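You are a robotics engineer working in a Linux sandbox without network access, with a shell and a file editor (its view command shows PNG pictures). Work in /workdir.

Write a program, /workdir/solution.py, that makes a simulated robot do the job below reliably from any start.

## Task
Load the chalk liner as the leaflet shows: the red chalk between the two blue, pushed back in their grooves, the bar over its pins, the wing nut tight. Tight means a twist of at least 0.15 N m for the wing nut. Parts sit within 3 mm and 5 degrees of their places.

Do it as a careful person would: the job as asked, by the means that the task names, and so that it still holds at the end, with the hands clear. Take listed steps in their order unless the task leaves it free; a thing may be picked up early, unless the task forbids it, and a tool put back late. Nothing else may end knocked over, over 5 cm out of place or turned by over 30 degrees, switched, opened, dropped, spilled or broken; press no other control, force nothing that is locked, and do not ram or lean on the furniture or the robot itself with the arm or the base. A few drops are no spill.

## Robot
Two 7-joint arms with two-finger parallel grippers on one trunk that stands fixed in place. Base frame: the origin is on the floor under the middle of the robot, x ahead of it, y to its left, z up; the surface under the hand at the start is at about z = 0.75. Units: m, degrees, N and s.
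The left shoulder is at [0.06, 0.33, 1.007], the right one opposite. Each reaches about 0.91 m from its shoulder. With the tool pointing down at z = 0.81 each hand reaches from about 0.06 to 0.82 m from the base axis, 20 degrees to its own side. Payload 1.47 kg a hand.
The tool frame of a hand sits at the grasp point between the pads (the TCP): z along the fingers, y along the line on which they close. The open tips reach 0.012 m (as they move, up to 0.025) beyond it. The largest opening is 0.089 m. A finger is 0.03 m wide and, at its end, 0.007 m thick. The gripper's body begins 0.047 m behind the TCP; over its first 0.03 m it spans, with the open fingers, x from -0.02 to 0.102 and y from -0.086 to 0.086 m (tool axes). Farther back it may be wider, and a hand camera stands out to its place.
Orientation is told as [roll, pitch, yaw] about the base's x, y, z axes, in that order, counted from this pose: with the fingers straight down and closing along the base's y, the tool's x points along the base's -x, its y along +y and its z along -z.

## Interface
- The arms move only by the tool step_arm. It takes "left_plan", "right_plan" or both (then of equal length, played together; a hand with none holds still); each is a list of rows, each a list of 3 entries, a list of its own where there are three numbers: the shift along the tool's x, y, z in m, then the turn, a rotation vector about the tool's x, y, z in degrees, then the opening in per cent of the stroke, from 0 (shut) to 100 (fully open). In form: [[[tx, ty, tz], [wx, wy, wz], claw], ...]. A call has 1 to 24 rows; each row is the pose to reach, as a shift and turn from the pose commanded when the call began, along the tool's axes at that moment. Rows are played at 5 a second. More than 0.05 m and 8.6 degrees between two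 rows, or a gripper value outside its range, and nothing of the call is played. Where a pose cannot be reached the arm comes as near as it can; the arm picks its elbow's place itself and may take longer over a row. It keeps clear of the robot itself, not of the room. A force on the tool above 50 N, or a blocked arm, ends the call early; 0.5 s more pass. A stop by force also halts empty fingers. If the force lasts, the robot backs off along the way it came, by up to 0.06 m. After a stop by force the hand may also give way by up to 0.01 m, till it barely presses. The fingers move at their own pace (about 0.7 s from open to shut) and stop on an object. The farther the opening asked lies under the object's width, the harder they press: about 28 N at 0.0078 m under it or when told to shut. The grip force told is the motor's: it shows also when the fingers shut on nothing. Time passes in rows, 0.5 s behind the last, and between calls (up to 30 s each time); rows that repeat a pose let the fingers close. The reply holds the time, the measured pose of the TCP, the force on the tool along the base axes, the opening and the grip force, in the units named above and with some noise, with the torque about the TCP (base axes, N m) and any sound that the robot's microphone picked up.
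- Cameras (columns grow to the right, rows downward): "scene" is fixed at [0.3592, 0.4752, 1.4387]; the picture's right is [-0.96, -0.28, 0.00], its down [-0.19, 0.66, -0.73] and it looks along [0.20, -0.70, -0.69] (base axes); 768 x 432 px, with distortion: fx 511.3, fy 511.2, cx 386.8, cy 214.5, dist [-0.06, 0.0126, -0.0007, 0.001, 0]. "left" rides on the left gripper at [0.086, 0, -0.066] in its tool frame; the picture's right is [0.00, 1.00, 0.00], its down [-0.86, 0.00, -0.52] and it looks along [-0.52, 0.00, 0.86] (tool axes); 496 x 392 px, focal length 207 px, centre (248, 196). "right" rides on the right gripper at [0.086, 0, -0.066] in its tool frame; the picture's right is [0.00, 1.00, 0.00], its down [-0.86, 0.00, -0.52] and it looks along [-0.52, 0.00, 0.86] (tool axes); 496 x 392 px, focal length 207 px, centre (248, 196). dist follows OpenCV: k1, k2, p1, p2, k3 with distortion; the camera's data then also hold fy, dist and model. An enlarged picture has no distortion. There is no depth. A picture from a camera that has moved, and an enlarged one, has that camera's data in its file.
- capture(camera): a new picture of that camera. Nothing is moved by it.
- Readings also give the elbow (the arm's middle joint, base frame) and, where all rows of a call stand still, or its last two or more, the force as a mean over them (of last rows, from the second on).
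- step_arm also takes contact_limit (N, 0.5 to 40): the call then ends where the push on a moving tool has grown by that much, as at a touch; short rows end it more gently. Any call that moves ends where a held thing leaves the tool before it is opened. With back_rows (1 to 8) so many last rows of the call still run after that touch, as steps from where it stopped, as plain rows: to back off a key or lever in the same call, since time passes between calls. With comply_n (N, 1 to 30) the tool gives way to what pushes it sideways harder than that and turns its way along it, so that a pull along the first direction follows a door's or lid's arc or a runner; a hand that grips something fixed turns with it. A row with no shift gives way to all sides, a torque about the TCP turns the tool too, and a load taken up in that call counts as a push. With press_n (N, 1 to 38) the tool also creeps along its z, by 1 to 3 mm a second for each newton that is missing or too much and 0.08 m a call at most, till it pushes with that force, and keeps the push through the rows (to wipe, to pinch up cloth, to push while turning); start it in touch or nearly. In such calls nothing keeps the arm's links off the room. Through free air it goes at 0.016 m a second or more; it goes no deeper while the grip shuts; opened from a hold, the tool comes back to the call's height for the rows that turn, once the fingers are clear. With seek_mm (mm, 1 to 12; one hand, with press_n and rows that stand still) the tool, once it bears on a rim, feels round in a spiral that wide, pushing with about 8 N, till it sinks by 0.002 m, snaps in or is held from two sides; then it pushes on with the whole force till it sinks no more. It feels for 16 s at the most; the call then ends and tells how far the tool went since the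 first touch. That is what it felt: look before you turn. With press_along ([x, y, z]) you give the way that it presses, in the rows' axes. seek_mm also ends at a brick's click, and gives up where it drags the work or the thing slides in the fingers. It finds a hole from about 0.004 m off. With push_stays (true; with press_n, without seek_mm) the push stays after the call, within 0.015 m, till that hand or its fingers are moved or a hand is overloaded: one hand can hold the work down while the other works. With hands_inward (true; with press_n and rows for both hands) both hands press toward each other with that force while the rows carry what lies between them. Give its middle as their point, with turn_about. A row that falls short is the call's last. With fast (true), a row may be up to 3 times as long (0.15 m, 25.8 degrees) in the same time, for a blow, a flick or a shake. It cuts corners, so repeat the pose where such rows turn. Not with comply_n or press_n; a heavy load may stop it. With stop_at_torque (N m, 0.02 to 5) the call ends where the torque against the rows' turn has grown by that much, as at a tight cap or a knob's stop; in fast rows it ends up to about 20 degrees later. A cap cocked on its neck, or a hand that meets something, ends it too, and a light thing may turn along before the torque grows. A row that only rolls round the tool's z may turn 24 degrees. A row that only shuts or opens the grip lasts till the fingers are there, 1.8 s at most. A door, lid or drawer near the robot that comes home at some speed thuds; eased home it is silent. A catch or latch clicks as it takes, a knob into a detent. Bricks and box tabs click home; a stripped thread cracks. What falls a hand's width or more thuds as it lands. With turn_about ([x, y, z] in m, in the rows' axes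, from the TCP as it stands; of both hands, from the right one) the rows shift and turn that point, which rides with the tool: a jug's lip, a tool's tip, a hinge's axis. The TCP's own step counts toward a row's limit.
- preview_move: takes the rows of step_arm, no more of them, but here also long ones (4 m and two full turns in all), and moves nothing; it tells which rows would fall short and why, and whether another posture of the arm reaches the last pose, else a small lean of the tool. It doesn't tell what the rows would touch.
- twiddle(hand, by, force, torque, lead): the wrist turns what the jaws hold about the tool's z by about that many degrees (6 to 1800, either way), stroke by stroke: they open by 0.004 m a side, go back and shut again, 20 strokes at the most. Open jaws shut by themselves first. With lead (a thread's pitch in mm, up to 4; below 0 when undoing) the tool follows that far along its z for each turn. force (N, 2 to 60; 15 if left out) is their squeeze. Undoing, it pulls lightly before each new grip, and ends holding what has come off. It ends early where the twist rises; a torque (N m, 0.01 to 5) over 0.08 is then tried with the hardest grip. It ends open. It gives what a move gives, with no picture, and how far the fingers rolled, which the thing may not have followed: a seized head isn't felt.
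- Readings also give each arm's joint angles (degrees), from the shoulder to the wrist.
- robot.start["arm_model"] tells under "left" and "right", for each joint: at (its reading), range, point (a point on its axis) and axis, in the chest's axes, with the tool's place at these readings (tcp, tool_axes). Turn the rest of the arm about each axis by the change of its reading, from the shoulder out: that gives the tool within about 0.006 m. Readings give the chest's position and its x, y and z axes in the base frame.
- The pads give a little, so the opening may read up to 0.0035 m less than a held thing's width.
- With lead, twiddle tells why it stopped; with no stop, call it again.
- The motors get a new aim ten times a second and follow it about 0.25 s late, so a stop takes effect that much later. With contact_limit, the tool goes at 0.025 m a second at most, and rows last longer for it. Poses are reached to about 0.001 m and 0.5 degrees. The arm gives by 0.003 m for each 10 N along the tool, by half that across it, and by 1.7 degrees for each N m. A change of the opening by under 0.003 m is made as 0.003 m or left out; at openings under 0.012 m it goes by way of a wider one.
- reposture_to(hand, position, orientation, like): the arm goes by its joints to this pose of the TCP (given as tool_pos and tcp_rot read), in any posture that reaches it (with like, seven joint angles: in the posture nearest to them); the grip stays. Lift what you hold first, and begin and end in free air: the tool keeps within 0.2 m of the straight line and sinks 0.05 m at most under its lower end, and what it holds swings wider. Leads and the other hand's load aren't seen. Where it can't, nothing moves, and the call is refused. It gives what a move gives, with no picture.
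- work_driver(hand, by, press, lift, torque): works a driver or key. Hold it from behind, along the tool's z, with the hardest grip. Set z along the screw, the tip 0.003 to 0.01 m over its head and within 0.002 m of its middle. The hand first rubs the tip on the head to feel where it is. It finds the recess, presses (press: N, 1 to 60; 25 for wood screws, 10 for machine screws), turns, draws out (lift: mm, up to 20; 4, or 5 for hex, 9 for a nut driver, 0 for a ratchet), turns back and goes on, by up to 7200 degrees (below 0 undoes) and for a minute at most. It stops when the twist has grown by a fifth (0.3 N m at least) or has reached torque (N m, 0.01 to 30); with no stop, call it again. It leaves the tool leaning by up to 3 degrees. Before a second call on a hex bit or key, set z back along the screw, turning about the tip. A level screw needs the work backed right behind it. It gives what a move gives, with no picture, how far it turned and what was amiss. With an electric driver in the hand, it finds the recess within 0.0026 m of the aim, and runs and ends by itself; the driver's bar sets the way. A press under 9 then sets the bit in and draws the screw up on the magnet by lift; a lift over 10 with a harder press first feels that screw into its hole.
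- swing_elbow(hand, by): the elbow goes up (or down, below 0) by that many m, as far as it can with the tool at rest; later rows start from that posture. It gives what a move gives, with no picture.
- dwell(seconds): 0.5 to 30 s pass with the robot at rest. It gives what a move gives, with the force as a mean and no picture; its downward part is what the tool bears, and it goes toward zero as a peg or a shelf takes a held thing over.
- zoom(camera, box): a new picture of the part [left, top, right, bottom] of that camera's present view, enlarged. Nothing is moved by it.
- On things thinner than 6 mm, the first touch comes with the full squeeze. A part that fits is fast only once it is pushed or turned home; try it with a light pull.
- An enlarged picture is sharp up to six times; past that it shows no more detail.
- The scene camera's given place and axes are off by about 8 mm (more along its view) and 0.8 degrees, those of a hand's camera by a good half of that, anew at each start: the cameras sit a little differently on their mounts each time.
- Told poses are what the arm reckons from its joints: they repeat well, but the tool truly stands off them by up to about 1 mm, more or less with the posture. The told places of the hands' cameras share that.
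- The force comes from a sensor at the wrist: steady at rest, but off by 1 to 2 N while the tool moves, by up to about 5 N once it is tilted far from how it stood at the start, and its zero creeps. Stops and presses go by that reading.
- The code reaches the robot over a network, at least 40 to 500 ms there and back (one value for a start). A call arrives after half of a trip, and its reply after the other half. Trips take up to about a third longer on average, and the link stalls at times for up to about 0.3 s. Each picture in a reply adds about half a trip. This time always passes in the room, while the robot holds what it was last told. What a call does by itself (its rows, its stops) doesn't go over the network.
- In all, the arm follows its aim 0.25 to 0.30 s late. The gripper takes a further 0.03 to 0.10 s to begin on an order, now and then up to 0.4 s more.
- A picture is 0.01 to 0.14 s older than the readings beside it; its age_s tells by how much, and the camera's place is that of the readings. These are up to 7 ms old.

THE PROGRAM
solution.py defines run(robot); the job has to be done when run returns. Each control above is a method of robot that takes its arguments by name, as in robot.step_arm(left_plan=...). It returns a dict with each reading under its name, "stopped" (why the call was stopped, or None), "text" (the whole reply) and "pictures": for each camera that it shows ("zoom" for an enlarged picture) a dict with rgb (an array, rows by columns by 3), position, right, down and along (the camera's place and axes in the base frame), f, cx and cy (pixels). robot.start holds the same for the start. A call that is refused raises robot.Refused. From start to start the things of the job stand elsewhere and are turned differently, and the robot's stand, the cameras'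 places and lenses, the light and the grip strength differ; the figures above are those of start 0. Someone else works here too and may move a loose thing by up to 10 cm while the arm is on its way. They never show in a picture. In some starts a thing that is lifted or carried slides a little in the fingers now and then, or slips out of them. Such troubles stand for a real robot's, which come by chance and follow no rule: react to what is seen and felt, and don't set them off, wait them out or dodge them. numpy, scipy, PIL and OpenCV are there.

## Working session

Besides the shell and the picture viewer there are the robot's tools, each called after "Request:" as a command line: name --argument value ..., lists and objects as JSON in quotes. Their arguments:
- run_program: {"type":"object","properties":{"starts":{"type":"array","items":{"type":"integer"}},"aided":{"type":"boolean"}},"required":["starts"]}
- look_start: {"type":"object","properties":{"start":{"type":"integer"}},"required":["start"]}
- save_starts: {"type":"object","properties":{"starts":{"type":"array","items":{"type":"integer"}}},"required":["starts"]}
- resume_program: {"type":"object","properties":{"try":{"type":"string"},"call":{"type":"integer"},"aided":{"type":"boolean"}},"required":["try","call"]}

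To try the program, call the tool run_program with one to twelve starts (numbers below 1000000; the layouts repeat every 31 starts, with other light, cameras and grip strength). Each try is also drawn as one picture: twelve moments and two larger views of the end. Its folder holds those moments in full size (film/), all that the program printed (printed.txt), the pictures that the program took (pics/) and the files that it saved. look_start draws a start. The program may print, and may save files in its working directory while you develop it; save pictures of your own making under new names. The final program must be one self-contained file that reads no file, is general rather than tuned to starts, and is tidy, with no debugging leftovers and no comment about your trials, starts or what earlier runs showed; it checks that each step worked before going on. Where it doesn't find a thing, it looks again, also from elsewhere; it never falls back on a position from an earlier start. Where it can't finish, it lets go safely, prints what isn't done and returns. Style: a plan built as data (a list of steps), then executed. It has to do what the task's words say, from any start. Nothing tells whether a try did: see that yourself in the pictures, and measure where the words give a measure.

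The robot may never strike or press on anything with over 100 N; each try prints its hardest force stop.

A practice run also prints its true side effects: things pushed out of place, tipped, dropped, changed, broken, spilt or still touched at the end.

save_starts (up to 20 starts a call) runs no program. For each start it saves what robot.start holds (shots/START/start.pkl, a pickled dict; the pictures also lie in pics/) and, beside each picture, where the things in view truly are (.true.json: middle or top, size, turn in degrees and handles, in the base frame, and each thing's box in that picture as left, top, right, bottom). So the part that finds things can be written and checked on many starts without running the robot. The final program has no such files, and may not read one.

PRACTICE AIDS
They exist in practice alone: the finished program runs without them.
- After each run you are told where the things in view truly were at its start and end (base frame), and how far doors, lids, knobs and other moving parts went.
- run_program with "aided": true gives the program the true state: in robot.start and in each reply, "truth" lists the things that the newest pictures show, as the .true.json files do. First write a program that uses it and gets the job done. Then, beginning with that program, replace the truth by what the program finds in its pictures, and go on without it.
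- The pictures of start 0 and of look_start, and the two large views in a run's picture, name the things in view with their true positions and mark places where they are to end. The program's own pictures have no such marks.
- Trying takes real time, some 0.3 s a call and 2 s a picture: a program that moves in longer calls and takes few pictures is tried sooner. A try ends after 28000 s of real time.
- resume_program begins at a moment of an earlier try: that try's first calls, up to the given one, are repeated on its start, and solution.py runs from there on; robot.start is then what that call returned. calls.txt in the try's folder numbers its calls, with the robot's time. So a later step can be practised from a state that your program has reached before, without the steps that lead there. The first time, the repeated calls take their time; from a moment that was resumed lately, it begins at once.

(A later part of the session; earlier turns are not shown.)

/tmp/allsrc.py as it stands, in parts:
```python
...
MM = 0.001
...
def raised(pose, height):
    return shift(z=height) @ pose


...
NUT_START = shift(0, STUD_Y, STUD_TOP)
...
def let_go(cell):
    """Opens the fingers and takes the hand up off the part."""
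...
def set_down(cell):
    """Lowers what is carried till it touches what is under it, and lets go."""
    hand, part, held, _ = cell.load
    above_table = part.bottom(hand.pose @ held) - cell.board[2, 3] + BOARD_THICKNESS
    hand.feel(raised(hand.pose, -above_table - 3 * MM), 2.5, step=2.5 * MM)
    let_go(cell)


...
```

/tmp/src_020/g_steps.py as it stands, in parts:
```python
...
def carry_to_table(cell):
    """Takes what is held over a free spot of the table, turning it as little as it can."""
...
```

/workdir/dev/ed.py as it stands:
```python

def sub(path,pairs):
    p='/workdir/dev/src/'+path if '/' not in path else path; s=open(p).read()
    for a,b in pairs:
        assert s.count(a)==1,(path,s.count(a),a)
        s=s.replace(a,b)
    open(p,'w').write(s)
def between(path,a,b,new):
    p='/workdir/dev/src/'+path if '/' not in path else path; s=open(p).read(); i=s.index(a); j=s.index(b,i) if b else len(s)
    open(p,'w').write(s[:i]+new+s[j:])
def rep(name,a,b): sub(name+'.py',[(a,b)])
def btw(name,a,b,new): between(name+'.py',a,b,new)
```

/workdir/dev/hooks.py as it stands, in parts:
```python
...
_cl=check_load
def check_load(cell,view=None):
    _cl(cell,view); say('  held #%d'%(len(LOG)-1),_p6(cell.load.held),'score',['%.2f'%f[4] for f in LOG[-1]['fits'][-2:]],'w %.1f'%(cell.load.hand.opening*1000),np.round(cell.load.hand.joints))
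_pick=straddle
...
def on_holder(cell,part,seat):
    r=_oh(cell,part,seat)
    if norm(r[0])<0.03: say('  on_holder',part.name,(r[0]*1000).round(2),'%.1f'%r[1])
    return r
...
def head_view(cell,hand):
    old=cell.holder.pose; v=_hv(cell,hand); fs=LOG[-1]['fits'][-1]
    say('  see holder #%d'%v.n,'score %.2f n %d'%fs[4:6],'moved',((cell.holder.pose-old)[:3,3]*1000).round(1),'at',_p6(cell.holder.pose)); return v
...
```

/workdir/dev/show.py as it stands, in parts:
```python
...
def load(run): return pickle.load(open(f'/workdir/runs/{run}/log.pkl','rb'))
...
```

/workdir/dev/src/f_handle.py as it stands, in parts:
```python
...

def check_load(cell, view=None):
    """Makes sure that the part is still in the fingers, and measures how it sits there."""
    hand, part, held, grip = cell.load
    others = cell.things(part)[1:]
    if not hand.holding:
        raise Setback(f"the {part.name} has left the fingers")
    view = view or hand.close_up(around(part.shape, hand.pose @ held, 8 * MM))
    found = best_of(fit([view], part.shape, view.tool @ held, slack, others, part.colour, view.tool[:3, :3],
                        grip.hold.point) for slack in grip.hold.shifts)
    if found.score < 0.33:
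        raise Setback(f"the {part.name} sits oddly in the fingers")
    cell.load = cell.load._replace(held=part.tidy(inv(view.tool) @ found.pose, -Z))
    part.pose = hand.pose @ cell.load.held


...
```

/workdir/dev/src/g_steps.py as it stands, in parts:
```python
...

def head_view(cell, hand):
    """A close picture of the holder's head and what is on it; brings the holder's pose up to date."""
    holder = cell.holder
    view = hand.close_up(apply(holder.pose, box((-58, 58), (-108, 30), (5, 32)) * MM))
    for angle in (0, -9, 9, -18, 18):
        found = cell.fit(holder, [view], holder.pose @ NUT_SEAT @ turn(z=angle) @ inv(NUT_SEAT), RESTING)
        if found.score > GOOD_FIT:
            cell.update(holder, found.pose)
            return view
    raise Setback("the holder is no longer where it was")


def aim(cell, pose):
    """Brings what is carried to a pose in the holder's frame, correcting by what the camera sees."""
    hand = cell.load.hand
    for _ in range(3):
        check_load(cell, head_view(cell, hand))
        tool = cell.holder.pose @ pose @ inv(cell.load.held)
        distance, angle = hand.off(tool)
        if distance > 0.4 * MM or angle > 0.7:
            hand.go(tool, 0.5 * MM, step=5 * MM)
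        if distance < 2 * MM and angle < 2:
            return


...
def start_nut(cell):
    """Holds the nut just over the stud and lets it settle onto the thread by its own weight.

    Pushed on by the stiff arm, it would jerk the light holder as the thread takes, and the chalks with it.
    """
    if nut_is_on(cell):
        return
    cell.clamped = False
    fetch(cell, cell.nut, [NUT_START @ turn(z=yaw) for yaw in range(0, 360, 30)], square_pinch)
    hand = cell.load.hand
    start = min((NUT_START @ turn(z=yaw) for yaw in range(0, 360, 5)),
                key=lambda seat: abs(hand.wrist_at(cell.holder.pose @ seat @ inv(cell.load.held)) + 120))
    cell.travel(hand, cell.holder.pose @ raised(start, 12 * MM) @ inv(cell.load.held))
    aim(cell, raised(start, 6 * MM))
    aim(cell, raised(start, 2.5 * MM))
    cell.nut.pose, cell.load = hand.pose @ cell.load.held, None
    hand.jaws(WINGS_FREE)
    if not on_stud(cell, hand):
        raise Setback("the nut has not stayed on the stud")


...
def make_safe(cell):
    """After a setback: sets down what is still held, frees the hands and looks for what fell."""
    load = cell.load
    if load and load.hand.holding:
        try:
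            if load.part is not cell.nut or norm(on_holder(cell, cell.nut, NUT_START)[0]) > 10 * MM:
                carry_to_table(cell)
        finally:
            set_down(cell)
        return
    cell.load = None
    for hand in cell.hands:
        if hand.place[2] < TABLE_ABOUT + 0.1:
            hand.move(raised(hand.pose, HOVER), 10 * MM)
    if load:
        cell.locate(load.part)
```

View /workdir/pics/b.png

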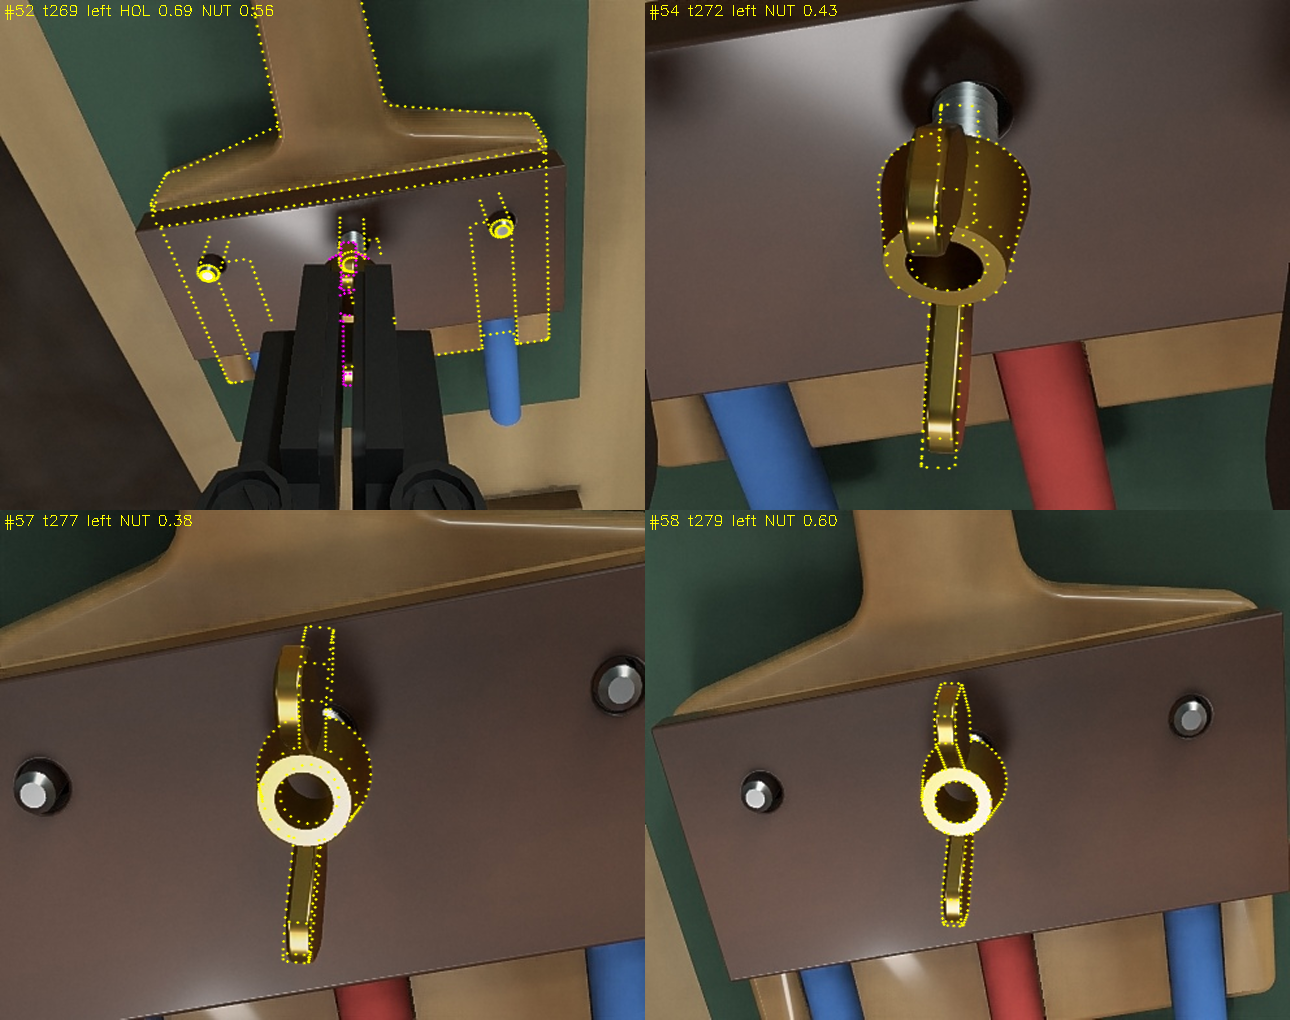

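View /workdir/pics/a.png

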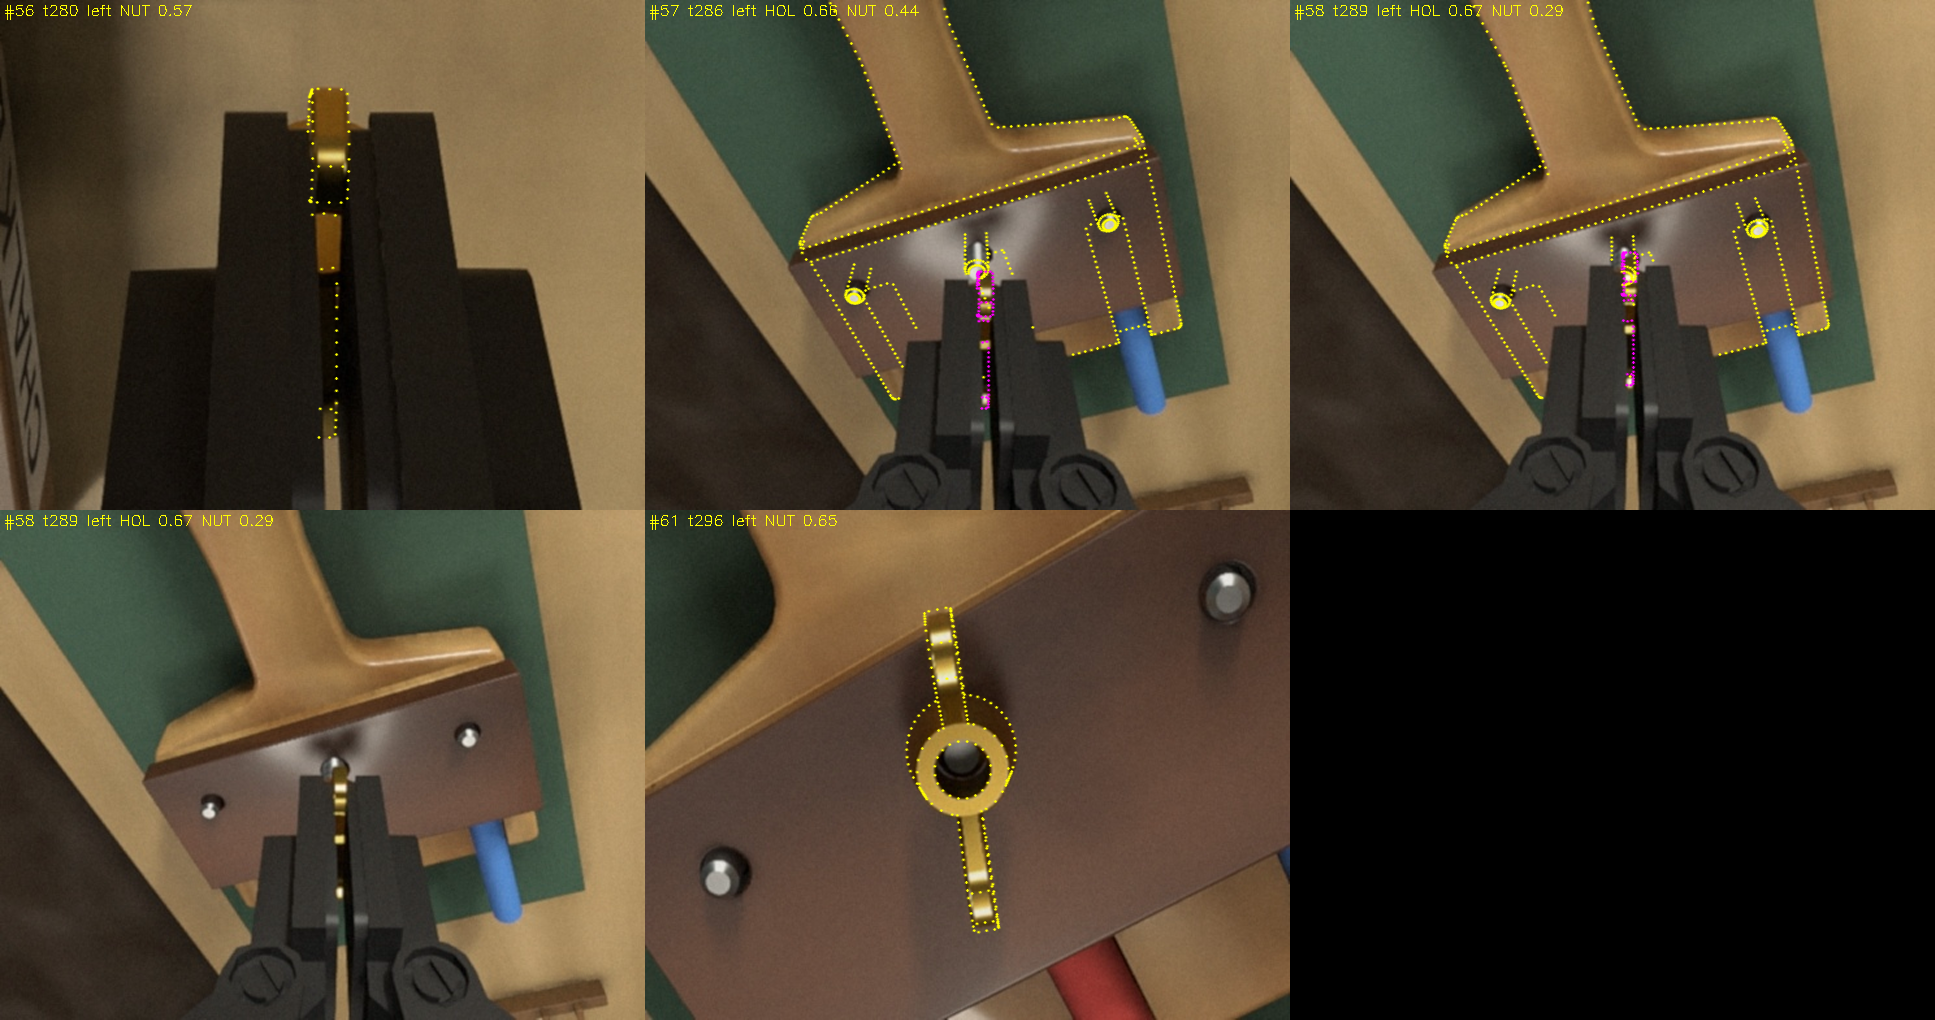

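```bash
cd /workdir; for s in 23 24 25 26 29 30 50; do echo "--- $s"; awk '/== start_nut/{f=1} /done: the wing nut on its/{f=0} f' runs/049_start$s/trace.txt | grep -E "pick|see wing|held|on_stud|setback" | sed -E 's/ score \[.*\] w/ w/; s/ \[ *-?[0-9]+\. .*\]$//' | cut -c1-150; done
```

```text
--- 23
[ 268.5] pick wing nut left cost 0.71 w 2.8 tool [762.9 170.2 796.1] z [ 0.09  0.   -1.  ] x
[ 272.8]   see wing nut #44 True score 0.70 n 206 moved [-0.3  1.   0.2] at 764.5 171.1 761.7 -0.2 -0.4 90.0
[ 276.9]   see wing nut #45 True score 0.64 n 189 moved [ 0.2  0.3 -0.1] at 764.7 171.4 761.6 -0.6 -0.2 89.8
[ 280.0]   held #46 -0.4 0.1 35.1 1.5 -179.9 0.3 w 2.8
[ 286.0]   held #47 -0.4 0.1 35.2 1.7 -179.9 0.2 w 2.8
[ 294.8] pick wing nut right cost 0.00 w 2.8 tool [512.5  33.9 784.2] z
[ 310.2]   see wing nut #49 True score 0.59 n 206 moved [-1.1 -0.6  0.1] at 511.3 33.2 749.6 0.4 0.3 -177.1
[ 313.3]   see wing nut #50 True score 0.68 n 188 moved [ 0.  -0.1  0. ] at 511.3 33.1 749.6 0.1 -0.1 -177.3
[ 316.3]   held #51 0.1 0.3 34.5 1.7 179.8 -0.0 w 2.8
[ 323.7]   held #52 0.1 0.3 39.4 1.9 179.8 -0.0 w 2.8
[ 326.1]   held #53 0.1 0.3 39.2 1.9 179.8 -0.1 w 2.8
[ 328.4]   held #54 0.1 0.4 39.3 1.7 179.8 -0.1 w 2.8
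[ 330.1]   on_stud #56 True score 0.67 n 200 -1.2 0.5 8.1 0.1 0.6 -22.3 h 6.77 holder 673.5 -23.4 762.8 -0.3 -0.2 0.5
--- 24
[ 299.6] pick wing nut left cost 0.71 w 2.8 tool [763.2 120.  796.8] z [ 0.09 -0.   -1.  ] x
[ 304.4]   see wing nut #52 True score 0.65 n 206 moved [-0.2  0.2  0.2] at 764.9 120.3 762.4 -0.0 0.1 90.0
[ 307.3]   see wing nut #53 True score 0.69 n 179 moved [-0.2 -0.3 -0.1] at 764.7 120.0 762.4 -0.4 -0.1 89.8
[ 310.3]   held #54 1.2 0.6 32.7 -1.0 -179.9 0.4 w 2.7
[ 316.1]   held #55 1.2 0.6 32.7 -1.0 -179.9 0.4 w 2.7
[ 325.0] pick wing nut right cost 0.00 w 2.8 tool [518.2 -15.  785. ] z
[ 340.1]   see wing nut #57 True score 0.66 n 176 moved [0.3 0.5 0.1] at 518.5 -14.6 750.5 0.0 0.1 -1.7
[ 343.0]   see wing nut #58 True score 0.70 n 141 moved [-0.4  0.1 -0.1] at 518.1 -14.5 750.4 0.1 0.0 -1.6
[ 346.2]   held #59 1.5 0.4 34.8 -0.2 -179.8 -0.0 w 2.7
[ 350.2]   held #60 1.5 0.4 34.7 0.0 -179.8 0.1 w 2.7
[ 352.6]   held #61 1.5 0.4 34.9 0.3 -179.8 0.1 w 2.7
[ 354.7]   held #62 1.5 0.4 34.9 0.1 -179.8 0.1 w 2.7
[ 357.8]   held #63 1.5 0.5 37.4 0.3 -179.8 0.2 w 2.7
[ 359.1]   held #64 1.5 0.5 37.4 0.4 -179.8 0.2 w 2.7
[ 360.7]   on_stud #66 True score 0.64 n 145 -1.0 0.6 7.6 0.3 0.1 -25.7 h 6.50 holder 677.2 -76.6 763.3 0.1 -0.2 -0.7
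--- 25
[ 246.1] pick wing nut left cost 0.00 w 2.8 tool [665.1 269.8 797. ] z
[ 251.2]   see wing nut #46 True score 0.75 n 201 moved [-0.2  0.1  0.1] at 665.0 269.8 762.4 -0.1 0.0 89.9
[ 254.1]   see wing nut #47 True score 0.73 n 183 moved [-0.3 -0.3  0. ] at 664.7 269.6 762.5 -0.1 -0.0 89.9
[ 256.7]   held #48 0.2 0.4 35.4 -0.1 -179.9 -0.5 w 2.9
[ 262.9]   held #49 0.2 0.3 36.6 -0.2 -179.9 -0.9 w 2.9
[ 265.0]   held #50 0.2 0.3 36.7 0.4 -179.9 -1.2 w 2.9
[ 267.0]   held #51 0.2 0.2 36.7 0.3 -179.9 -1.6 w 2.9
[ 268.9]   held #52 0.2 0.2 36.7 0.4 -179.9 -1.8 w 2.9
[ 272.0]   on_stud #54 False score 0.43 n 187 -1.4 -0.7 9.8 1.0 -0.8 -104.2 h 10.96 holder 575.6 74.2 763.1 -0.0 0.2 -0.2
[ 272.0]   setback: the nut has not stayed on the stud
[ 277.4]   on_stud #57 False score 0.38 n 213 -1.1 -1.4 11.2 1.6 -1.7 -104.4 h 10.96 holder 575.8 74.9 763.1 0.1 0.0 -0.4
[ 287.1]   on_stud #60 False score 0.37 n 214 -1.1 -1.5 11.1 1.2 -2.0 -104.6 h 10.87 holder 575.9 74.7 763.2 0.1 0.0 -0.4
[ 287.1] pick wing nut left cost 0.00 w 2.8 tool [570.5  59.4 836.4] z [ 0.12 -0.02 -0.99] x [0.18 0.98 0.  ] held 1.6 -0.0 34.6 0.0 -173.0 0.0
[ 289.2]   see wing nut #61 True score 0.64 n 188 moved [-0.1  0.7 -0.6] at 574.7 61.0 801.5 11.8 -0.3 -99.0
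[ 292.7]   see wing nut #62 True score 0.68 n 194 moved [-0.1  0.4 -0.5] at 574.6 61.4 800.9 11.1 -0.3 -99.4
[ 295.7]   held #63 2.4 0.1 36.3 -0.5 -173.0 -0.4 w 3.2
[ 304.8]   held #64 2.4 0.1 36.3 -0.5 -173.0 -1.2 w 3.2
[ 325.2] pick wing nut left cost 0.00 w 2.8 tool [416.7 133.4 785. ] z
[ 333.5]   see wing nut #74 True score 0.72 n 206 moved [0.2 0.4 0.1] at 416.9 133.7 750.4 -0.0 0.2 -0.4
[ 336.2]   see wing nut #75 True score 0.70 n 183 moved [-0.3  0.   0. ] at 416.7 133.7 750.5 -0.0 -0.1 -0.3
[ 338.9]   held #76 -0.3 0.4 35.0 -1.0 -179.9 -0.4 w 2.9
[ 348.0]   held #77 -0.3 0.4 34.7 -0.2 -179.9 -0.6 w 2.9
[ 351.0]   held #78 -0.3 0.2 34.9 -0.2 -179.9 -1.4 w 2.9
[ 352.0]   held #79 -0.3 0.3 35.2 0.3 -179.9 -1.5 w 2.9
[ 353.1]   held #80 -0.3 0.2 35.3 0.3 -179.9 -1.7 w 2.9
[ 357.5]   on_stud #82 True score 0.62 n 145 0.2 1.7 7.9 0.2 -0.0 -100.7 h 6.39 holder 575.4 74.0 763.1 -0.0 0.3 -0.2
--- 26
[ 248.1] pick wing nut left cost 0.71 w 2.8 tool [763.3 167.4 797.4] z [ 0.08 -0.   -1.  ] x
[ 255.4]   see wing nut #44 True score 0.70 n 201 moved [-0.3  0.   0.1] at 764.6 167.4 762.9 -0.2 0.1 89.7
[ 258.8]   see wing nut #45 True score 0.65 n 178 moved [-0.5 -0.1  0.1] at 764.1 167.3 762.9 -0.2 -0.2 89.8
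[ 261.6]   held #46 0.3 0.4 33.7 -0.9 -180.0 -0.5 w 2.9
[ 267.4]   held #47 0.3 0.2 33.9 -0.4 -180.0 -0.8 w 2.9
[ 275.6] pick wing nut right cost 0.00 w 2.8 tool [516.3  33.8 785.5] z
[ 289.1]   see wing nut #49 False score 0.06 n 162 moved [0. 0. 0.] at 516.2 33.7 750.8 -0.1 0.2 -0.6
[ 289.1]   setback: the wing nut is no longer where it was
[ 322.4] pick wing nut right cost 0.00 w 2.8 tool [531.3 -37.9 785.5] z
[ 326.1]   see wing nut #63 True score 0.62 n 178 moved [-0.3  0.7  0.2] at 531.0 -37.2 751.0 -0.1 -0.1 4.3
[ 329.7]   see wing nut #64 True score 0.69 n 190 moved [-0.4 -0.3 -0. ] at 530.6 -37.5 751.0 -0.0 0.0 4.6
[ 332.3]   held #65 0.6 0.4 33.6 -0.5 -180.0 -0.5 w 2.9
[ 335.9]   held #66 0.6 0.2 34.2 -0.5 -180.0 -0.9 w 2.9
[ 338.0]   held #67 0.6 0.2 33.7 -0.0 -180.0 -0.9 w 2.9
[ 339.8]   setback: the wing nut sits oddly in the fingers
[ 347.7]   on_stud #71 True score 0.70 n 204 -0.3 0.7 8.3 -0.1 0.1 -20.7 h 7.02 holder 676.7 -26.3 764.1 -0.4 -0.1 -0.5
[ 360.4]   on_stud #81 True score 0.67 n 214 0.1 0.1 7.1 0.0 -0.1 -20.9 h 6.87 holder 676.4 -26.4 764.0 -0.3 0.2 -0.3
--- 29
[ 260.4] pick wing nut left cost 0.00 w 2.8 tool [715.1 120.3 797. ] z
[ 263.9]   see wing nut #46 True score 0.74 n 206 moved [ 0.3 -0.1  0.1] at 715.4 120.2 762.5 0.2 0.2 89.9
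[ 267.6]   see wing nut #47 True score 0.67 n 145 moved [-0.1  0.2 -0.1] at 715.3 120.3 762.4 -0.2 0.0 90.1
[ 270.6]   held #48 0.1 -0.1 34.9 -0.2 -179.8 0.2 w 3.0
[ 276.5]   held #49 0.1 -0.1 39.4 -0.3 -179.8 0.5 w 3.0
[ 279.4]   held #50 0.1 -0.2 39.4 0.1 -179.8 0.9 w 3.0
[ 281.5]   held #51 0.1 -0.1 39.4 -0.2 -179.8 1.2 w 3.0
[ 285.8]   on_stud #53 True score 0.65 n 145 0.5 1.6 8.1 0.2 0.0 -110.1 h 6.58 holder 624.3 -73.4 763.3 -0.0 0.2 -0.8
--- 30
[ 353.7] pick wing nut left cost 0.00 w 2.8 tool [714.8 270.5 795.8] z
[ 356.4]   see wing nut #56 True score 0.60 n 176 moved [ 0.8  0.4 -0. ] at 715.6 270.9 761.0 -0.3 0.0 89.0
[ 359.8]   see wing nut #57 True score 0.59 n 140 moved [-0.   0.5  0. ] at 715.6 271.4 761.1 -0.3 0.1 89.2
[ 362.4]   held #58 0.1 0.3 36.1 -0.9 -179.8 -0.5 w 2.7
[ 368.4]   held #59 0.1 0.3 35.7 -0.9 -179.8 -0.7 w 2.7
[ 370.7]   held #60 0.1 0.2 35.5 -1.1 -179.8 -0.9 w 2.7
[ 372.6]   held #61 0.1 0.3 35.6 -0.9 -179.8 -0.9 w 2.7
[ 374.4]   held #62 0.1 0.2 35.7 -0.9 -179.8 -1.2 w 2.7
[ 377.5]   on_stud #64 True score 0.69 n 188 0.4 1.6 8.6 0.7 0.2 -101.5 h 7.05 holder 624.2 78.6 762.4 -0.7 -0.2 -1.4
--- 50
[ 271.2] pick wing nut left cost 0.00 w 2.8 tool [715.3 170.1 797. ] z
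[ 274.3]   see wing nut #54 True score 0.71 n 207 moved [0.2 0.2 0.1] at 715.5 170.2 762.4 0.0 0.2 89.9
[ 277.0]   see wing nut #55 True score 0.69 n 189 moved [ 0.   0.2 -0. ] at 715.6 170.4 762.4 0.1 0.3 90.0
[ 279.7]   held #56 -0.8 0.1 34.5 1.2 -179.7 0.8 w 2.8
[ 285.8]   held #57 -0.8 0.1 33.9 1.0 -179.7 0.6 w 2.8
[ 288.8]   setback: the wing nut sits oddly in the fingers
[ 296.5]   on_stud #61 True score 0.65 n 214 0.3 1.0 9.6 0.2 0.4 -109.0 h 7.88 holder 626.7 -23.8 763.4 -0.3 0.2 -1.2
[ 346.9]   on_stud #73 True score 0.60 n 201 0.4 -0.1 7.9 0.4 0.3 -108.7 h 7.21 holder 626.1 -21.7 763.6 -0.4 0.4 -1.1
```

```bash
cd /workdir; cat > /tmp/e2.py <<'EOF'
import sys; sys.path.insert(0,'/workdir/dev')
from ed import *
rep('g_steps','''    for _ in range(3):
        check_load(cell, head_view(cell, hand))
''','''    for _ in range(3):
        head_view(cell, hand)
        check_load(cell)
''')
rep('g_steps','''    check_load(cell, head_view(cell, hand))
    along''','''    head_view(cell, hand)
    check_load(cell)
    along''')
rep('g_steps','''    aim(cell, raised(start, 6 * MM))
''','')
rep('f_handle','def check_load(cell, view=None):','def check_load(cell):')
rep('f_handle','view = view or hand.close_up','view = hand.close_up')
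btw('g_steps','''    if load and load.hand.holding:
        try:''','''    cell.load = None
    for hand in cell.hands:''','''    if load and load.hand.holding:
        if load.part is cell.nut and norm(on_holder(cell, cell.nut, NUT_START)[0]) < 5 * MM:
            let_go(cell)        # the thread may have taken it
            return
        try:
            carry_to_table(cell)
        finally:
            set_down(cell)
        return
''')
sub('/workdir/dev/hooks.py',[('def check_load(cell,view=None):\n    _cl(cell,view)','def check_load(cell):\n    _cl(cell)')])
EOF
python3 /tmp/e2.py; tail -22 dev/src/g_steps.py; dev/build.sh
```

```text
    for hand in cell.hands:
        cell.park(hand)


def make_safe(cell):
    """After a setback: sets down what is still held, frees the hands and looks for what fell."""
    load = cell.load
    if load and load.hand.holding:
        if load.part is cell.nut and norm(on_holder(cell, cell.nut, NUT_START)[0]) < 5 * MM:
            let_go(cell)        # the thread may have taken it
            return
        try:
            carry_to_table(cell)
        finally:
            set_down(cell)
        return
    cell.load = None
    for hand in cell.hands:
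        if hand.place[2] < TABLE_ABOUT + 0.1:
            hand.move(raised(hand.pose, HOVER), 10 * MM)
    if load:
        cell.locate(load.part)
2040 solution.py
```

Request:
run_program --starts '[31,32,33,34,35,36,37,38,39,40]'

```text
start 31: the program ran to its end; ended at 529 s after 417 calls; force stops 0; side effects: none; picture: runs/050_start31/film.png
truly, at the start (base frame, m): blue chalk middle [0.576, -0.285, 0.775], turned -90.0 degrees; red chalk middle [0.531, -0.285, 0.775], turned -90.0 degrees; blue chalk middle [0.621, -0.285, 0.775], turned -90.0 degrees; clamp bar middle [0.57, 0.12, 0.774], turned 180.0 degrees; wing nut middle [0.665, 0.12, 0.771], turned -90.0 degrees; liner holder middle [0.575, -0.058, 0.781], turned 180.0 degrees; liner parts board middle [0.595, -0.08, 0.764], turned -90.0 degrees
truly, at the end (base frame, m): blue chalk middle [0.55, -0.137, 0.778], turned 96.0 degrees; red chalk middle [0.585, -0.133, 0.778], turned 96.0 degrees; blue chalk middle [0.62, -0.13, 0.778], turned 96.0 degrees; clamp bar middle [0.581, -0.093, 0.787], turned -174.0 degrees; wing nut middle [0.58, -0.084, 0.8], turned 29.0 degrees; manila folder cover middle [0.726, -0.57, 0.759], turned to -0.0 degrees (shut 0.0, open 182.0); white-clipped folder cover middle [0.739, -0.558, 0.766], turned to -0.0 degrees (shut 0.0, open 182.0); white-clipped folder middle [0.745, -0.545, 0.763], turned -98.0 degrees; navy folder cover middle [0.727, -0.598, 0.754], turned to -0.0 degrees (shut 0.0, open 182.0); navy folder middle [0.732, -0.585, 0.752], turned -97.0 degrees
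truly, parts that move: manila folder cover turns from 0 (shut) to 182 (open) degrees: -0 at the start, -0 to -0 on the way, -0 at the end; white-clipped folder cover turns from 0 (shut) to 182 (open) degrees: -0 at the start, -0 to -0 on the way, -0 at the end; navy folder cover turns from 0 (shut) to 182 (open) degrees: -0 at the start, -0 to -0 on the way, -0 at the end; stationery drawer slides from 0 (shut) to 270 (open) mm: 0 at the start, 0 to 0 on the way, 0 at the end

start 32: the program ran to its end; ended at 615 s after 464 calls; force stops 0; side effects: none; picture: runs/050_start32/film.png
truly, at the start (base frame, m): blue chalk middle [0.626, -0.235, 0.775], turned -90.0 degrees; red chalk middle [0.581, -0.235, 0.775], turned -90.0 degrees; blue chalk middle [0.671, -0.235, 0.775], turned -90.0 degrees; clamp bar middle [0.62, 0.17, 0.774], turned 180.0 degrees; wing nut middle [0.701, 0.171, 0.768], turned 28.0 degrees; liner holder middle [0.625, -0.008, 0.781], turned 180.0 degrees; liner parts board middle [0.645, -0.03, 0.764], turned -90.0 degrees
truly, at the end (base frame, m): blue chalk middle [0.594, -0.099, 0.778], turned 89.0 degrees; red chalk middle [0.629, -0.1, 0.778], turned 89.0 degrees; blue chalk middle [0.664, -0.1, 0.778], turned 89.0 degrees; clamp bar middle [0.629, -0.06, 0.787], turned 179.0 degrees; wing nut middle [0.629, -0.051, 0.8], turned -149.0 degrees; index card middle [0.71, 0.37, 0.751], turned -87.0 degrees; manila folder cover middle [0.776, -0.521, 0.759], turned to -0.0 degrees (shut 0.0, open 182.0); white-clipped folder cover middle [0.789, -0.508, 0.766], turned to -0.0 degrees (shut 0.0, open 182.0); navy folder cover middle [0.777, -0.548, 0.754], turned to -0.0 degrees (shut 0.0, open 182.0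); navy folder middle [0.782, -0.535, 0.752], turned -97.0 degrees; white-clipped folder middle [0.795, -0.495, 0.763], turned -98.0 degrees; rubber stamp middle [0.81, 0.38, 0.789], turned -85.0 degrees; cleaning drawer middle [0.413, -0.75, 0.637], slid to 0.0 (shut 0.0, open 0.27)
truly, parts that move: manila folder cover turns from 0 (shut) to 182 (open) degrees: -0 at the start, -0 to -0 on the way, -0 at the end; white-clipped folder cover turns from 0 (shut) to 182 (open) degrees: -0 at the start, -0 to -0 on the way, -0 at the end; navy folder cover turns from 0 (shut) to 182 (open) degrees: -0 at the start, -0 to -0 on the way, -0 at the end; cleaning drawer slides from 0 (shut) to 270 (open) mm: 0 at the start, 0 to 0 on the way, 0 at the end; stationery drawer slides from 0 (shut) to 270 (open) mm: 0 at the start, 0 to 0 on the way, 0 at the end

start 33: the program ran to its end; ended at 897 s after 708 calls; force stops 0; side effects: none; picture: runs/050_start33/film.png
truly, at the start (base frame, m): blue chalk middle [0.676, -0.235, 0.775], turned -90.0 degrees; red chalk middle [0.631, -0.235, 0.775], turned -90.0 degrees; blue chalk middle [0.721, -0.235, 0.775], turned -90.0 degrees; clamp bar middle [0.67, 0.17, 0.774], turned 180.0 degrees; wing nut middle [0.765, 0.17, 0.771], turned -90.0 degrees; liner holder middle [0.675, -0.008, 0.781], turned 180.0 degrees
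truly, at the end (base frame, m): blue chalk middle [0.645, -0.085, 0.778], turned 92.0 degrees; red chalk middle [0.681, -0.084, 0.778], turned 92.0 degrees; blue chalk middle [0.715, -0.083, 0.778], turned 92.0 degrees; clamp bar middle [0.679, -0.044, 0.787], turned -179.0 degrees; wing nut middle [0.679, -0.035, 0.8], turned -55.0 degrees; index card middle [0.76, 0.37, 0.751], turned -87.0 degrees
truly, parts that move: cleaning drawer slides from 0 (shut) to 270 (open) mm: 0 at the start, 0 to 0 on the way, 0 at the end; stationery drawer slides from 0 (shut) to 270 (open) mm: 0 at the start, 0 to 0 on the way, 0 at the end; white-clipped folder cover turns from 0 (shut) to 182 (open) degrees: -0 at the start, -0 to -0 on the way, -0 at the end; navy folder cover turns from 0 (shut) to 182 (open) degrees: -0 at the start, -0 to -0 on the way, -0 at the end
[231]   setback: the bar has left the fingers
[290]   setback: the wing nut is no longer where it was
[330]   setback: the wing nut has left the fingers
[364]   setback: the wing nut does not come up
[442]   setback: the nut has not stayed on the stud
[501]   setback: the right hand was stopped: stopped in row 8 (right hand): the held thing left the tool; the commanded pose is now the measured one

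start 34: the program ran to its end; ended at 556 s after 404 calls; force stops 0; side effects: none; picture: runs/050_start34/film.png
truly, at the start (base frame, m): blue chalk middle [0.626, -0.185, 0.775], turned -90.0 degrees; red chalk middle [0.581, -0.185, 0.775], turned -90.0 degrees; blue chalk middle [0.671, -0.185, 0.775], turned -90.0 degrees; clamp bar middle [0.62, 0.22, 0.774], turned 180.0 degrees; wing nut middle [0.715, 0.22, 0.771], turned -90.0 degrees; cleaning drawer middle [0.413, -0.7, 0.637], slid to 0.0 (shut 0.0, open 0.27); liner holder middle [0.625, 0.042, 0.781], turned 180.0 degrees
truly, at the end (base frame, m): blue chalk middle [0.597, -0.042, 0.778], turned 96.0 degrees; red chalk middle [0.632, -0.039, 0.778], turned 96.0 degrees; blue chalk middle [0.667, -0.035, 0.778], turned 96.0 degrees; clamp bar middle [0.628, 0.001, 0.787], turned -174.0 degrees; wing nut middle [0.627, 0.011, 0.8], turned 33.0 degrees; index card middle [0.71, 0.42, 0.751], turned -87.0 degrees; manila folder cover middle [0.776, -0.471, 0.759], turned to -0.0 degrees (shut 0.0, open 182.0); navy folder cover middle [0.777, -0.498, 0.754], turned to -0.0 degrees (shut 0.0, open 182.0); white-clipped folder cover middle [0.789, -0.458, 0.766], turned to -0.0 degrees (shut 0.0, open 182.0); navy folder middle [0.782, -0.485, 0.752], turned -97.0 degrees; cleaning drawer middle [0.413, -0.7, 0.637], slid to 0.0 (shut 0.0, open 0.27); white-clipped folder middle [0.795, -0.445, 0.763], turned -98.0 degrees; rubber stamp middle [0.81, 0.43, 0.789], turned -85.0 degrees
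truly, parts that move: cleaning drawer slides from 0 (shut) to 270 (open) mm: 0 at the start, 0 to 0 on the way, 0 at the end; manila folder cover turns from 0 (shut) to 182 (open) degrees: -0 at the start, -0 to -0 on the way, -0 at the end; navy folder cover turns from 0 (shut) to 182 (open) degrees: -0 at the start, -0 to -0 on the way, -0 at the end; white-clipped folder cover turns from 0 (shut) to 182 (open) degrees: -0 at the start, -0 to -0 on the way, -0 at the end; stationery drawer slides from 0 (shut) to 270 (open) mm: 0 at the start, 0 to 0 on the way, 0 at the end

start 35: the program ran to its end; ended at 793 s after 470 calls; force stops 0; side effects: none; picture: runs/050_start35/film.png
truly, at the start (base frame, m): blue chalk middle [0.576, -0.135, 0.775], turned -90.0 degrees; red chalk middle [0.531, -0.135, 0.775], turned -90.0 degrees; blue chalk middle [0.621, -0.135, 0.775], turned -90.0 degrees; clamp bar middle [0.57, 0.27, 0.774], turned -180.0 degrees; wing nut middle [0.681, 0.263, 0.768], turned -81.0 degrees; liner holder middle [0.575, 0.092, 0.781], turned -180.0 degrees; liner parts board middle [0.595, 0.07, 0.764], turned -90.0 degrees; stationery drawer middle [0.364, 0.15, 0.637], slid to 0.0 (shut 0.0, open 0.27)
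truly, at the end (base frame, m): blue chalk middle [0.62, 0.02, 0.778], turned 94.0 degrees; red chalk middle [0.586, 0.018, 0.778], turned 94.0 degrees; blue chalk middle [0.551, 0.015, 0.778], turned 94.0 degrees; clamp bar middle [0.582, 0.057, 0.787], turned -176.0 degrees; wing nut middle [0.582, 0.066, 0.8], turned 49.0 degrees; index card middle [0.66, 0.47, 0.751], turned -87.0 degrees; navy folder cover middle [0.727, -0.448, 0.754], turned to -0.0 degrees (shut 0.0, open 182.0); manila folder cover middle [0.726, -0.42, 0.759], turned to -0.0 degrees (shut 0.0, open 182.0); rubber stamp middle [0.76, 0.48, 0.789], turned -85.0 degrees; white-clipped folder cover middle [0.739, -0.407, 0.766], turned to -0.0 degrees (shut 0.0, open 182.0); navy folder middle [0.732, -0.435, 0.752], turned -97.0 degrees; white-clipped folder middle [0.746, -0.395, 0.763], turned -98.0 degrees
truly, parts that move: stationery drawer slides from 0 (shut) to 270 (open) mm: 0 at the start, 0 to 0 on the way, 0 at the end; navy folder cover turns from 0 (shut) to 182 (open) degrees: -0 at the start, -0 to -0 on the way, -0 at the end; manila folder cover turns from 0 (shut) to 182 (open) degrees: -0 at the start, -0 to -0 on the way, -0 at the end; white-clipped folder cover turns from 0 (shut) to 182 (open) degrees: -0 at the start, -0 to -0 on the way, -0 at the end; cleaning drawer slides from 0 (shut) to 270 (open) mm: 0 at the start, 0 to 0 on the way, 0 at the end

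start 36: the program ran to its end; ended at 314 s after 225 calls; force stops 0; side effects: none; picture: runs/050_start36/film.png
truly, at the start (base frame, m): blue chalk middle [0.676, -0.335, 0.775], turned -90.0 degrees; red chalk middle [0.631, -0.335, 0.775], turned -90.0 degrees; blue chalk middle [0.721, -0.335, 0.775], turned -90.0 degrees; clamp bar middle [0.67, 0.07, 0.774], turned 180.0 degrees; wing nut middle [0.765, 0.07, 0.771], turned -90.0 degrees; liner holder middle [0.675, -0.108, 0.781], turned 180.0 degrees
truly, at the end (base frame, m): blue chalk middle [0.675, -0.335, 0.775], turned -90.0 degrees; red chalk middle [0.688, -0.435, 0.755], turned 134.0 degrees; blue chalk middle [0.71, -0.186, 0.778], turned 90.0 degrees; clamp bar middle [0.67, 0.07, 0.774], turned 180.0 degrees
truly, parts that move: stationery drawer slides from 0 (shut) to 270 (open) mm: 0 at the start, 0 to 0 on the way, 0 at the end; white-clipped folder cover turns from 0 (shut) to 182 (open) degrees: -0 at the start, -0 to -0 on the way, -0 at the end; manila folder cover turns from 0 (shut) to 182 (open) degrees: -0 at the start, -0 to -0 on the way, -0 at the end; navy folder cover turns from 0 (shut) to 182 (open) degrees: -0 at the start, -0 to -0 on the way, -0 at the end
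[108]   setback: the right hand was stopped: stopped in row 1 (right hand): the held thing left the tool; the commanded pose is now the measured one
[165]   setback: the right hand was stopped: stopped in row 6 (right hand): the held thing left the tool; the commanded pose is now the measured one
[192]   setback: the fingers met something on their way to the red chalk
[209]   setback: the fingers met something on their way to the red chalk
[225]   setback: the fingers met something on their way to the red chalk
[241]   setback: the fingers met something on their way to the red chalk
[258]   setback: the fingers met something on their way to the red chalk
[275]   setback: the fingers met something on their way to the red chalk
[292]   setback: the fingers met something on their way to the red chalk
[307]   setback: the fingers met something on their way to the red chalk
[314] NOT DONE: the red chalk back in the middle groove; a blue chalk back in the near groove; the bar over its pins; the chalks still right back; the wing nut on its thread; the chalks not shaken out; the wing nut run down; the chalks right back before they are clamped; the wing nut tight; every part seen in its place; the hands clear

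start 37: the program ran to its end; ended at 820 s after 494 calls; force stops 0; side effects: none; picture: runs/050_start37/film.png
truly, at the start (base frame, m): blue chalk middle [0.576, -0.235, 0.775], turned -90.0 degrees; red chalk middle [0.531, -0.235, 0.775], turned -90.0 degrees; blue chalk middle [0.621, -0.235, 0.775], turned -90.0 degrees; clamp bar middle [0.57, 0.17, 0.774], turned 180.0 degrees; wing nut middle [0.681, 0.172, 0.768], turned -56.0 degrees; liner holder middle [0.575, -0.008, 0.781], turned 180.0 degrees; liner parts board middle [0.595, -0.03, 0.764], turned -90.0 degrees; stationery drawer middle [0.364, 0.05, 0.637], slid to 0.0 (shut 0.0, open 0.27); liner leaflet middle [0.825, -0.049, 0.883], turned -87.0 degrees; index card middle [0.66, 0.37, 0.751], turned -87.0 degrees
truly, at the end (base frame, m): blue chalk middle [0.549, -0.094, 0.778], turned 93.0 degrees; red chalk middle [0.584, -0.093, 0.778], turned 93.0 degrees; blue chalk middle [0.619, -0.091, 0.778], turned 92.0 degrees; clamp bar middle [0.582, -0.053, 0.787], turned -177.0 degrees; wing nut middle [0.582, -0.043, 0.8], turned -46.0 degrees; manila folder cover middle [0.726, -0.52, 0.759], turned to -0.0 degrees (shut 0.0, open 182.0); white-clipped folder cover middle [0.739, -0.508, 0.766], turned to -0.0 degrees (shut 0.0, open 182.0); navy folder cover middle [0.727, -0.548, 0.754], turned to -0.0 degrees (shut 0.0, open 182.0); navy folder middle [0.732, -0.535, 0.752], turned -97.0 degrees; white-clipped folder middle [0.745, -0.495, 0.763], turned -98.0 degrees
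truly, parts that move: stationery drawer slides from 0 (shut) to 270 (open) mm: 0 at the start, 0 to 0 on the way, 0 at the end; manila folder cover turns from 0 (shut) to 182 (open) degrees: -0 at the start, -0 to -0 on the way, -0 at the end; white-clipped folder cover turns from 0 (shut) to 182 (open) degrees: -0 at the start, -0 to -0 on the way, -0 at the end; navy folder cover turns from 0 (shut) to 182 (open) degrees: -0 at the start, -0 to -0 on the way, -0 at the end

start 38: the program ran to its end; ended at 553 s after 423 calls; force stops 0; side effects: none; picture: runs/050_start38/film.png
truly, at the start (base frame, m): blue chalk middle [0.576, -0.235, 0.775], turned -90.0 degrees; red chalk middle [0.531, -0.235, 0.775], turned -90.0 degrees; blue chalk middle [0.621, -0.235, 0.775], turned -90.0 degrees; clamp bar middle [0.57, 0.17, 0.774], turned 180.0 degrees; wing nut middle [0.665, 0.17, 0.771], turned -90.0 degrees; liner holder middle [0.575, -0.008, 0.781], turned 180.0 degrees; liner parts board middle [0.595, -0.03, 0.764], turned -90.0 degrees
truly, at the end (base frame, m): blue chalk middle [0.562, -0.096, 0.778], turned 98.0 degrees; red chalk middle [0.597, -0.091, 0.778], turned 99.0 degrees; blue chalk middle [0.632, -0.086, 0.778], turned 98.0 degrees; clamp bar middle [0.591, -0.052, 0.787], turned -172.0 degrees; wing nut middle [0.59, -0.042, 0.8], turned -154.0 degrees; index card middle [0.66, 0.37, 0.751], turned -87.0 degrees; manila folder cover middle [0.726, -0.52, 0.759], turned to -0.0 degrees (shut 0.0, open 182.0); white-clipped folder cover middle [0.739, -0.508, 0.766], turned to -0.0 degrees (shut 0.0, open 182.0); navy folder cover middle [0.727, -0.548, 0.754], turned to -0.0 degrees (shut 0.0, open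 182.0); navy folder middle [0.732, -0.535, 0.752], turned -97.0 degrees; white-clipped folder middle [0.745, -0.495, 0.763], turned -98.0 degrees; rubber stamp middle [0.76, 0.38, 0.789], turned -85.0 degrees
truly, parts that move: manila folder cover turns from 0 (shut) to 182 (open) degrees: -0 at the start, -0 to -0 on the way, -0 at the end; white-clipped folder cover turns from 0 (shut) to 182 (open) degrees: -0 at the start, -0 to -0 on the way, -0 at the end; navy folder cover turns from 0 (shut) to 182 (open) degrees: -0 at the start, -0 to -0 on the way, -0 at the end; stationery drawer slides from 0 (shut) to 270 (open) mm: 0 at the start, 0 to 0 on the way, 0 at the end
[253]   setback: the wing nut is no longer where it was

start 39: the program ran to its end; ended at 779 s after 529 calls; force stops 0; side effects: none; picture: runs/050_start39/film.png
truly, at the start (base frame, m): blue chalk middle [0.626, -0.335, 0.775], turned -90.0 degrees; red chalk middle [0.581, -0.335, 0.775], turned -90.0 degrees; blue chalk middle [0.671, -0.335, 0.775], turned -90.0 degrees; clamp bar middle [0.62, 0.07, 0.774], turned -180.0 degrees; wing nut middle [0.715, 0.07, 0.771], turned -90.0 degrees; liner holder middle [0.625, -0.108, 0.781], turned -180.0 degrees; liner parts board middle [0.645, -0.13, 0.764], turned -90.0 degrees
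truly, at the end (base frame, m): blue chalk middle [0.591, -0.17, 0.778], turned 73.0 degrees; red chalk middle [0.625, -0.181, 0.778], turned 72.0 degrees; blue chalk middle [0.658, -0.191, 0.778], turned 73.0 degrees; clamp bar middle [0.637, -0.143, 0.787], turned 162.0 degrees; wing nut middle [0.64, -0.134, 0.8], turned 95.0 degrees; manila folder cover middle [0.776, -0.62, 0.759], turned to -0.0 degrees (shut 0.0, open 182.0); white-clipped folder cover middle [0.789, -0.607, 0.766], turned to -0.0 degrees (shut 0.0, open 182.0); index card middle [0.71, 0.27, 0.751], turned -87.0 degrees; white-clipped folder middle [0.796, -0.595, 0.763], turned -98.0 degrees; navy folder middle [0.782, -0.635, 0.752], turned -97.0 degrees; navy folder cover middle [0.777, -0.648, 0.754], turned to -0.0 degrees (shut 0.0, open 182.0)
truly, parts that move: manila folder cover turns from 0 (shut) to 182 (open) degrees: -0 at the start, -0 to -0 on the way, -0 at the end; white-clipped folder cover turns from 0 (shut) to 182 (open) degrees: -0 at the start, -0 to -0 on the way, -0 at the end; navy folder cover turns from 0 (shut) to 182 (open) degrees: -0 at the start, -0 to -0 on the way, -0 at the end; stationery drawer slides from 0 (shut) to 270 (open) mm: 0 at the start, 0 to 0 on the way, 0 at the end; cleaner spray trigger turns from 0 (shut) to 20 (open) degrees: -0 at the start, -0 to -0 on the way, -0 at the end
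[124]   setback: the right hand was stopped: stopped in row 11 (right hand): the held thing left the tool; the commanded pose is now the measured one
[242]   setback: the right hand was stopped: stopped in row 10 (right hand): the held thing left the tool; the commanded pose is now the measured one
[352]   setback: the wing nut is no longer where it was
[404]   setback: the left hand was stopped: stopped in row 1 (left hand): the held thing left the tool; the commanded pose is now the measured one

start 40: the program ran to its end; ended at 437 s after 302 calls; force stops 0; side effects: none; picture: runs/050_start40/film.png
truly, at the start (base frame, m): blue chalk middle [0.576, -0.285, 0.775], turned -90.0 degrees; red chalk middle [0.531, -0.285, 0.775], turned -90.0 degrees; blue chalk middle [0.621, -0.285, 0.775], turned -90.0 degrees; clamp bar middle [0.57, 0.12, 0.774], turned 180.0 degrees; wing nut middle [0.683, 0.137, 0.768], turned -136.0 degrees; liner holder middle [0.575, -0.058, 0.781], turned 180.0 degrees; liner parts board middle [0.595, -0.08, 0.764], turned -90.0 degrees
truly, at the end (base frame, m): blue chalk middle [0.417, 0.08, 0.755], turned 89.0 degrees; red chalk middle [0.531, -0.285, 0.775], turned -90.0 degrees; blue chalk middle [0.621, -0.285, 0.775], turned -90.0 degrees; clamp bar middle [0.57, 0.12, 0.774], turned 180.0 degrees; wing nut middle [0.682, 0.136, 0.768], turned -135.0 degrees; index card middle [0.66, 0.32, 0.751], turned -87.0 degrees; manila folder cover middle [0.726, -0.57, 0.759], turned to -0.0 degrees (shut 0.0, open 182.0); white-clipped folder cover middle [0.739, -0.558, 0.766], turned to -0.0 degrees (shut 0.0, open 182.0); white-clipped folder middle [0.745, -0.545, 0.763], turned -98.0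 degrees; navy folder cover middle [0.727, -0.598, 0.754], turned to -0.0 degrees (shut 0.0, open 182.0); navy folder middle [0.732, -0.585, 0.752], turned -97.0 degrees; rubber stamp middle [0.76, 0.33, 0.789], turned -85.0 degrees
truly, parts that move: manila folder cover turns from 0 (shut) to 182 (open) degrees: -0 at the start, -0 to -0 on the way, -0 at the end; white-clipped folder cover turns from 0 (shut) to 182 (open) degrees: -0 at the start, -0 to -0 on the way, -0 at the end; navy folder cover turns from 0 (shut) to 182 (open) degrees: -0 at the start, -0 to -0 on the way, -0 at the end; stationery drawer slides from 0 (shut) to 270 (open) mm: 0 at the start, 0 to 0 on the way, 0 at the end
[128]   setback: the holder is no longer where it was
[164]   setback: the blue chalk is no longer where it was
[177]   setback: the blue chalk is no longer where it was
[234]   setback: the blue chalk is nowhere to be seen
[274]   setback: the blue chalk is no longer where it was
[320]   setback: the blue chalk is nowhere to be seen
[366]   setback: the blue chalk is no longer where it was
[389]   setback: the blue chalk is no longer where it was
[433]   setback: the blue chalk is nowhere to be seen
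[436] NOT DONE: a blue chalk back in the far groove; the red chalk back in the middle groove; a blue chalk back in the near groove; the bar over its pins; the chalks still right back; the wing nut on its thread; the chalks not shaken out; the wing nut run down; the chalks right back before they are clamped; the wing nut tight; every part seen in its place; the hands clear
```

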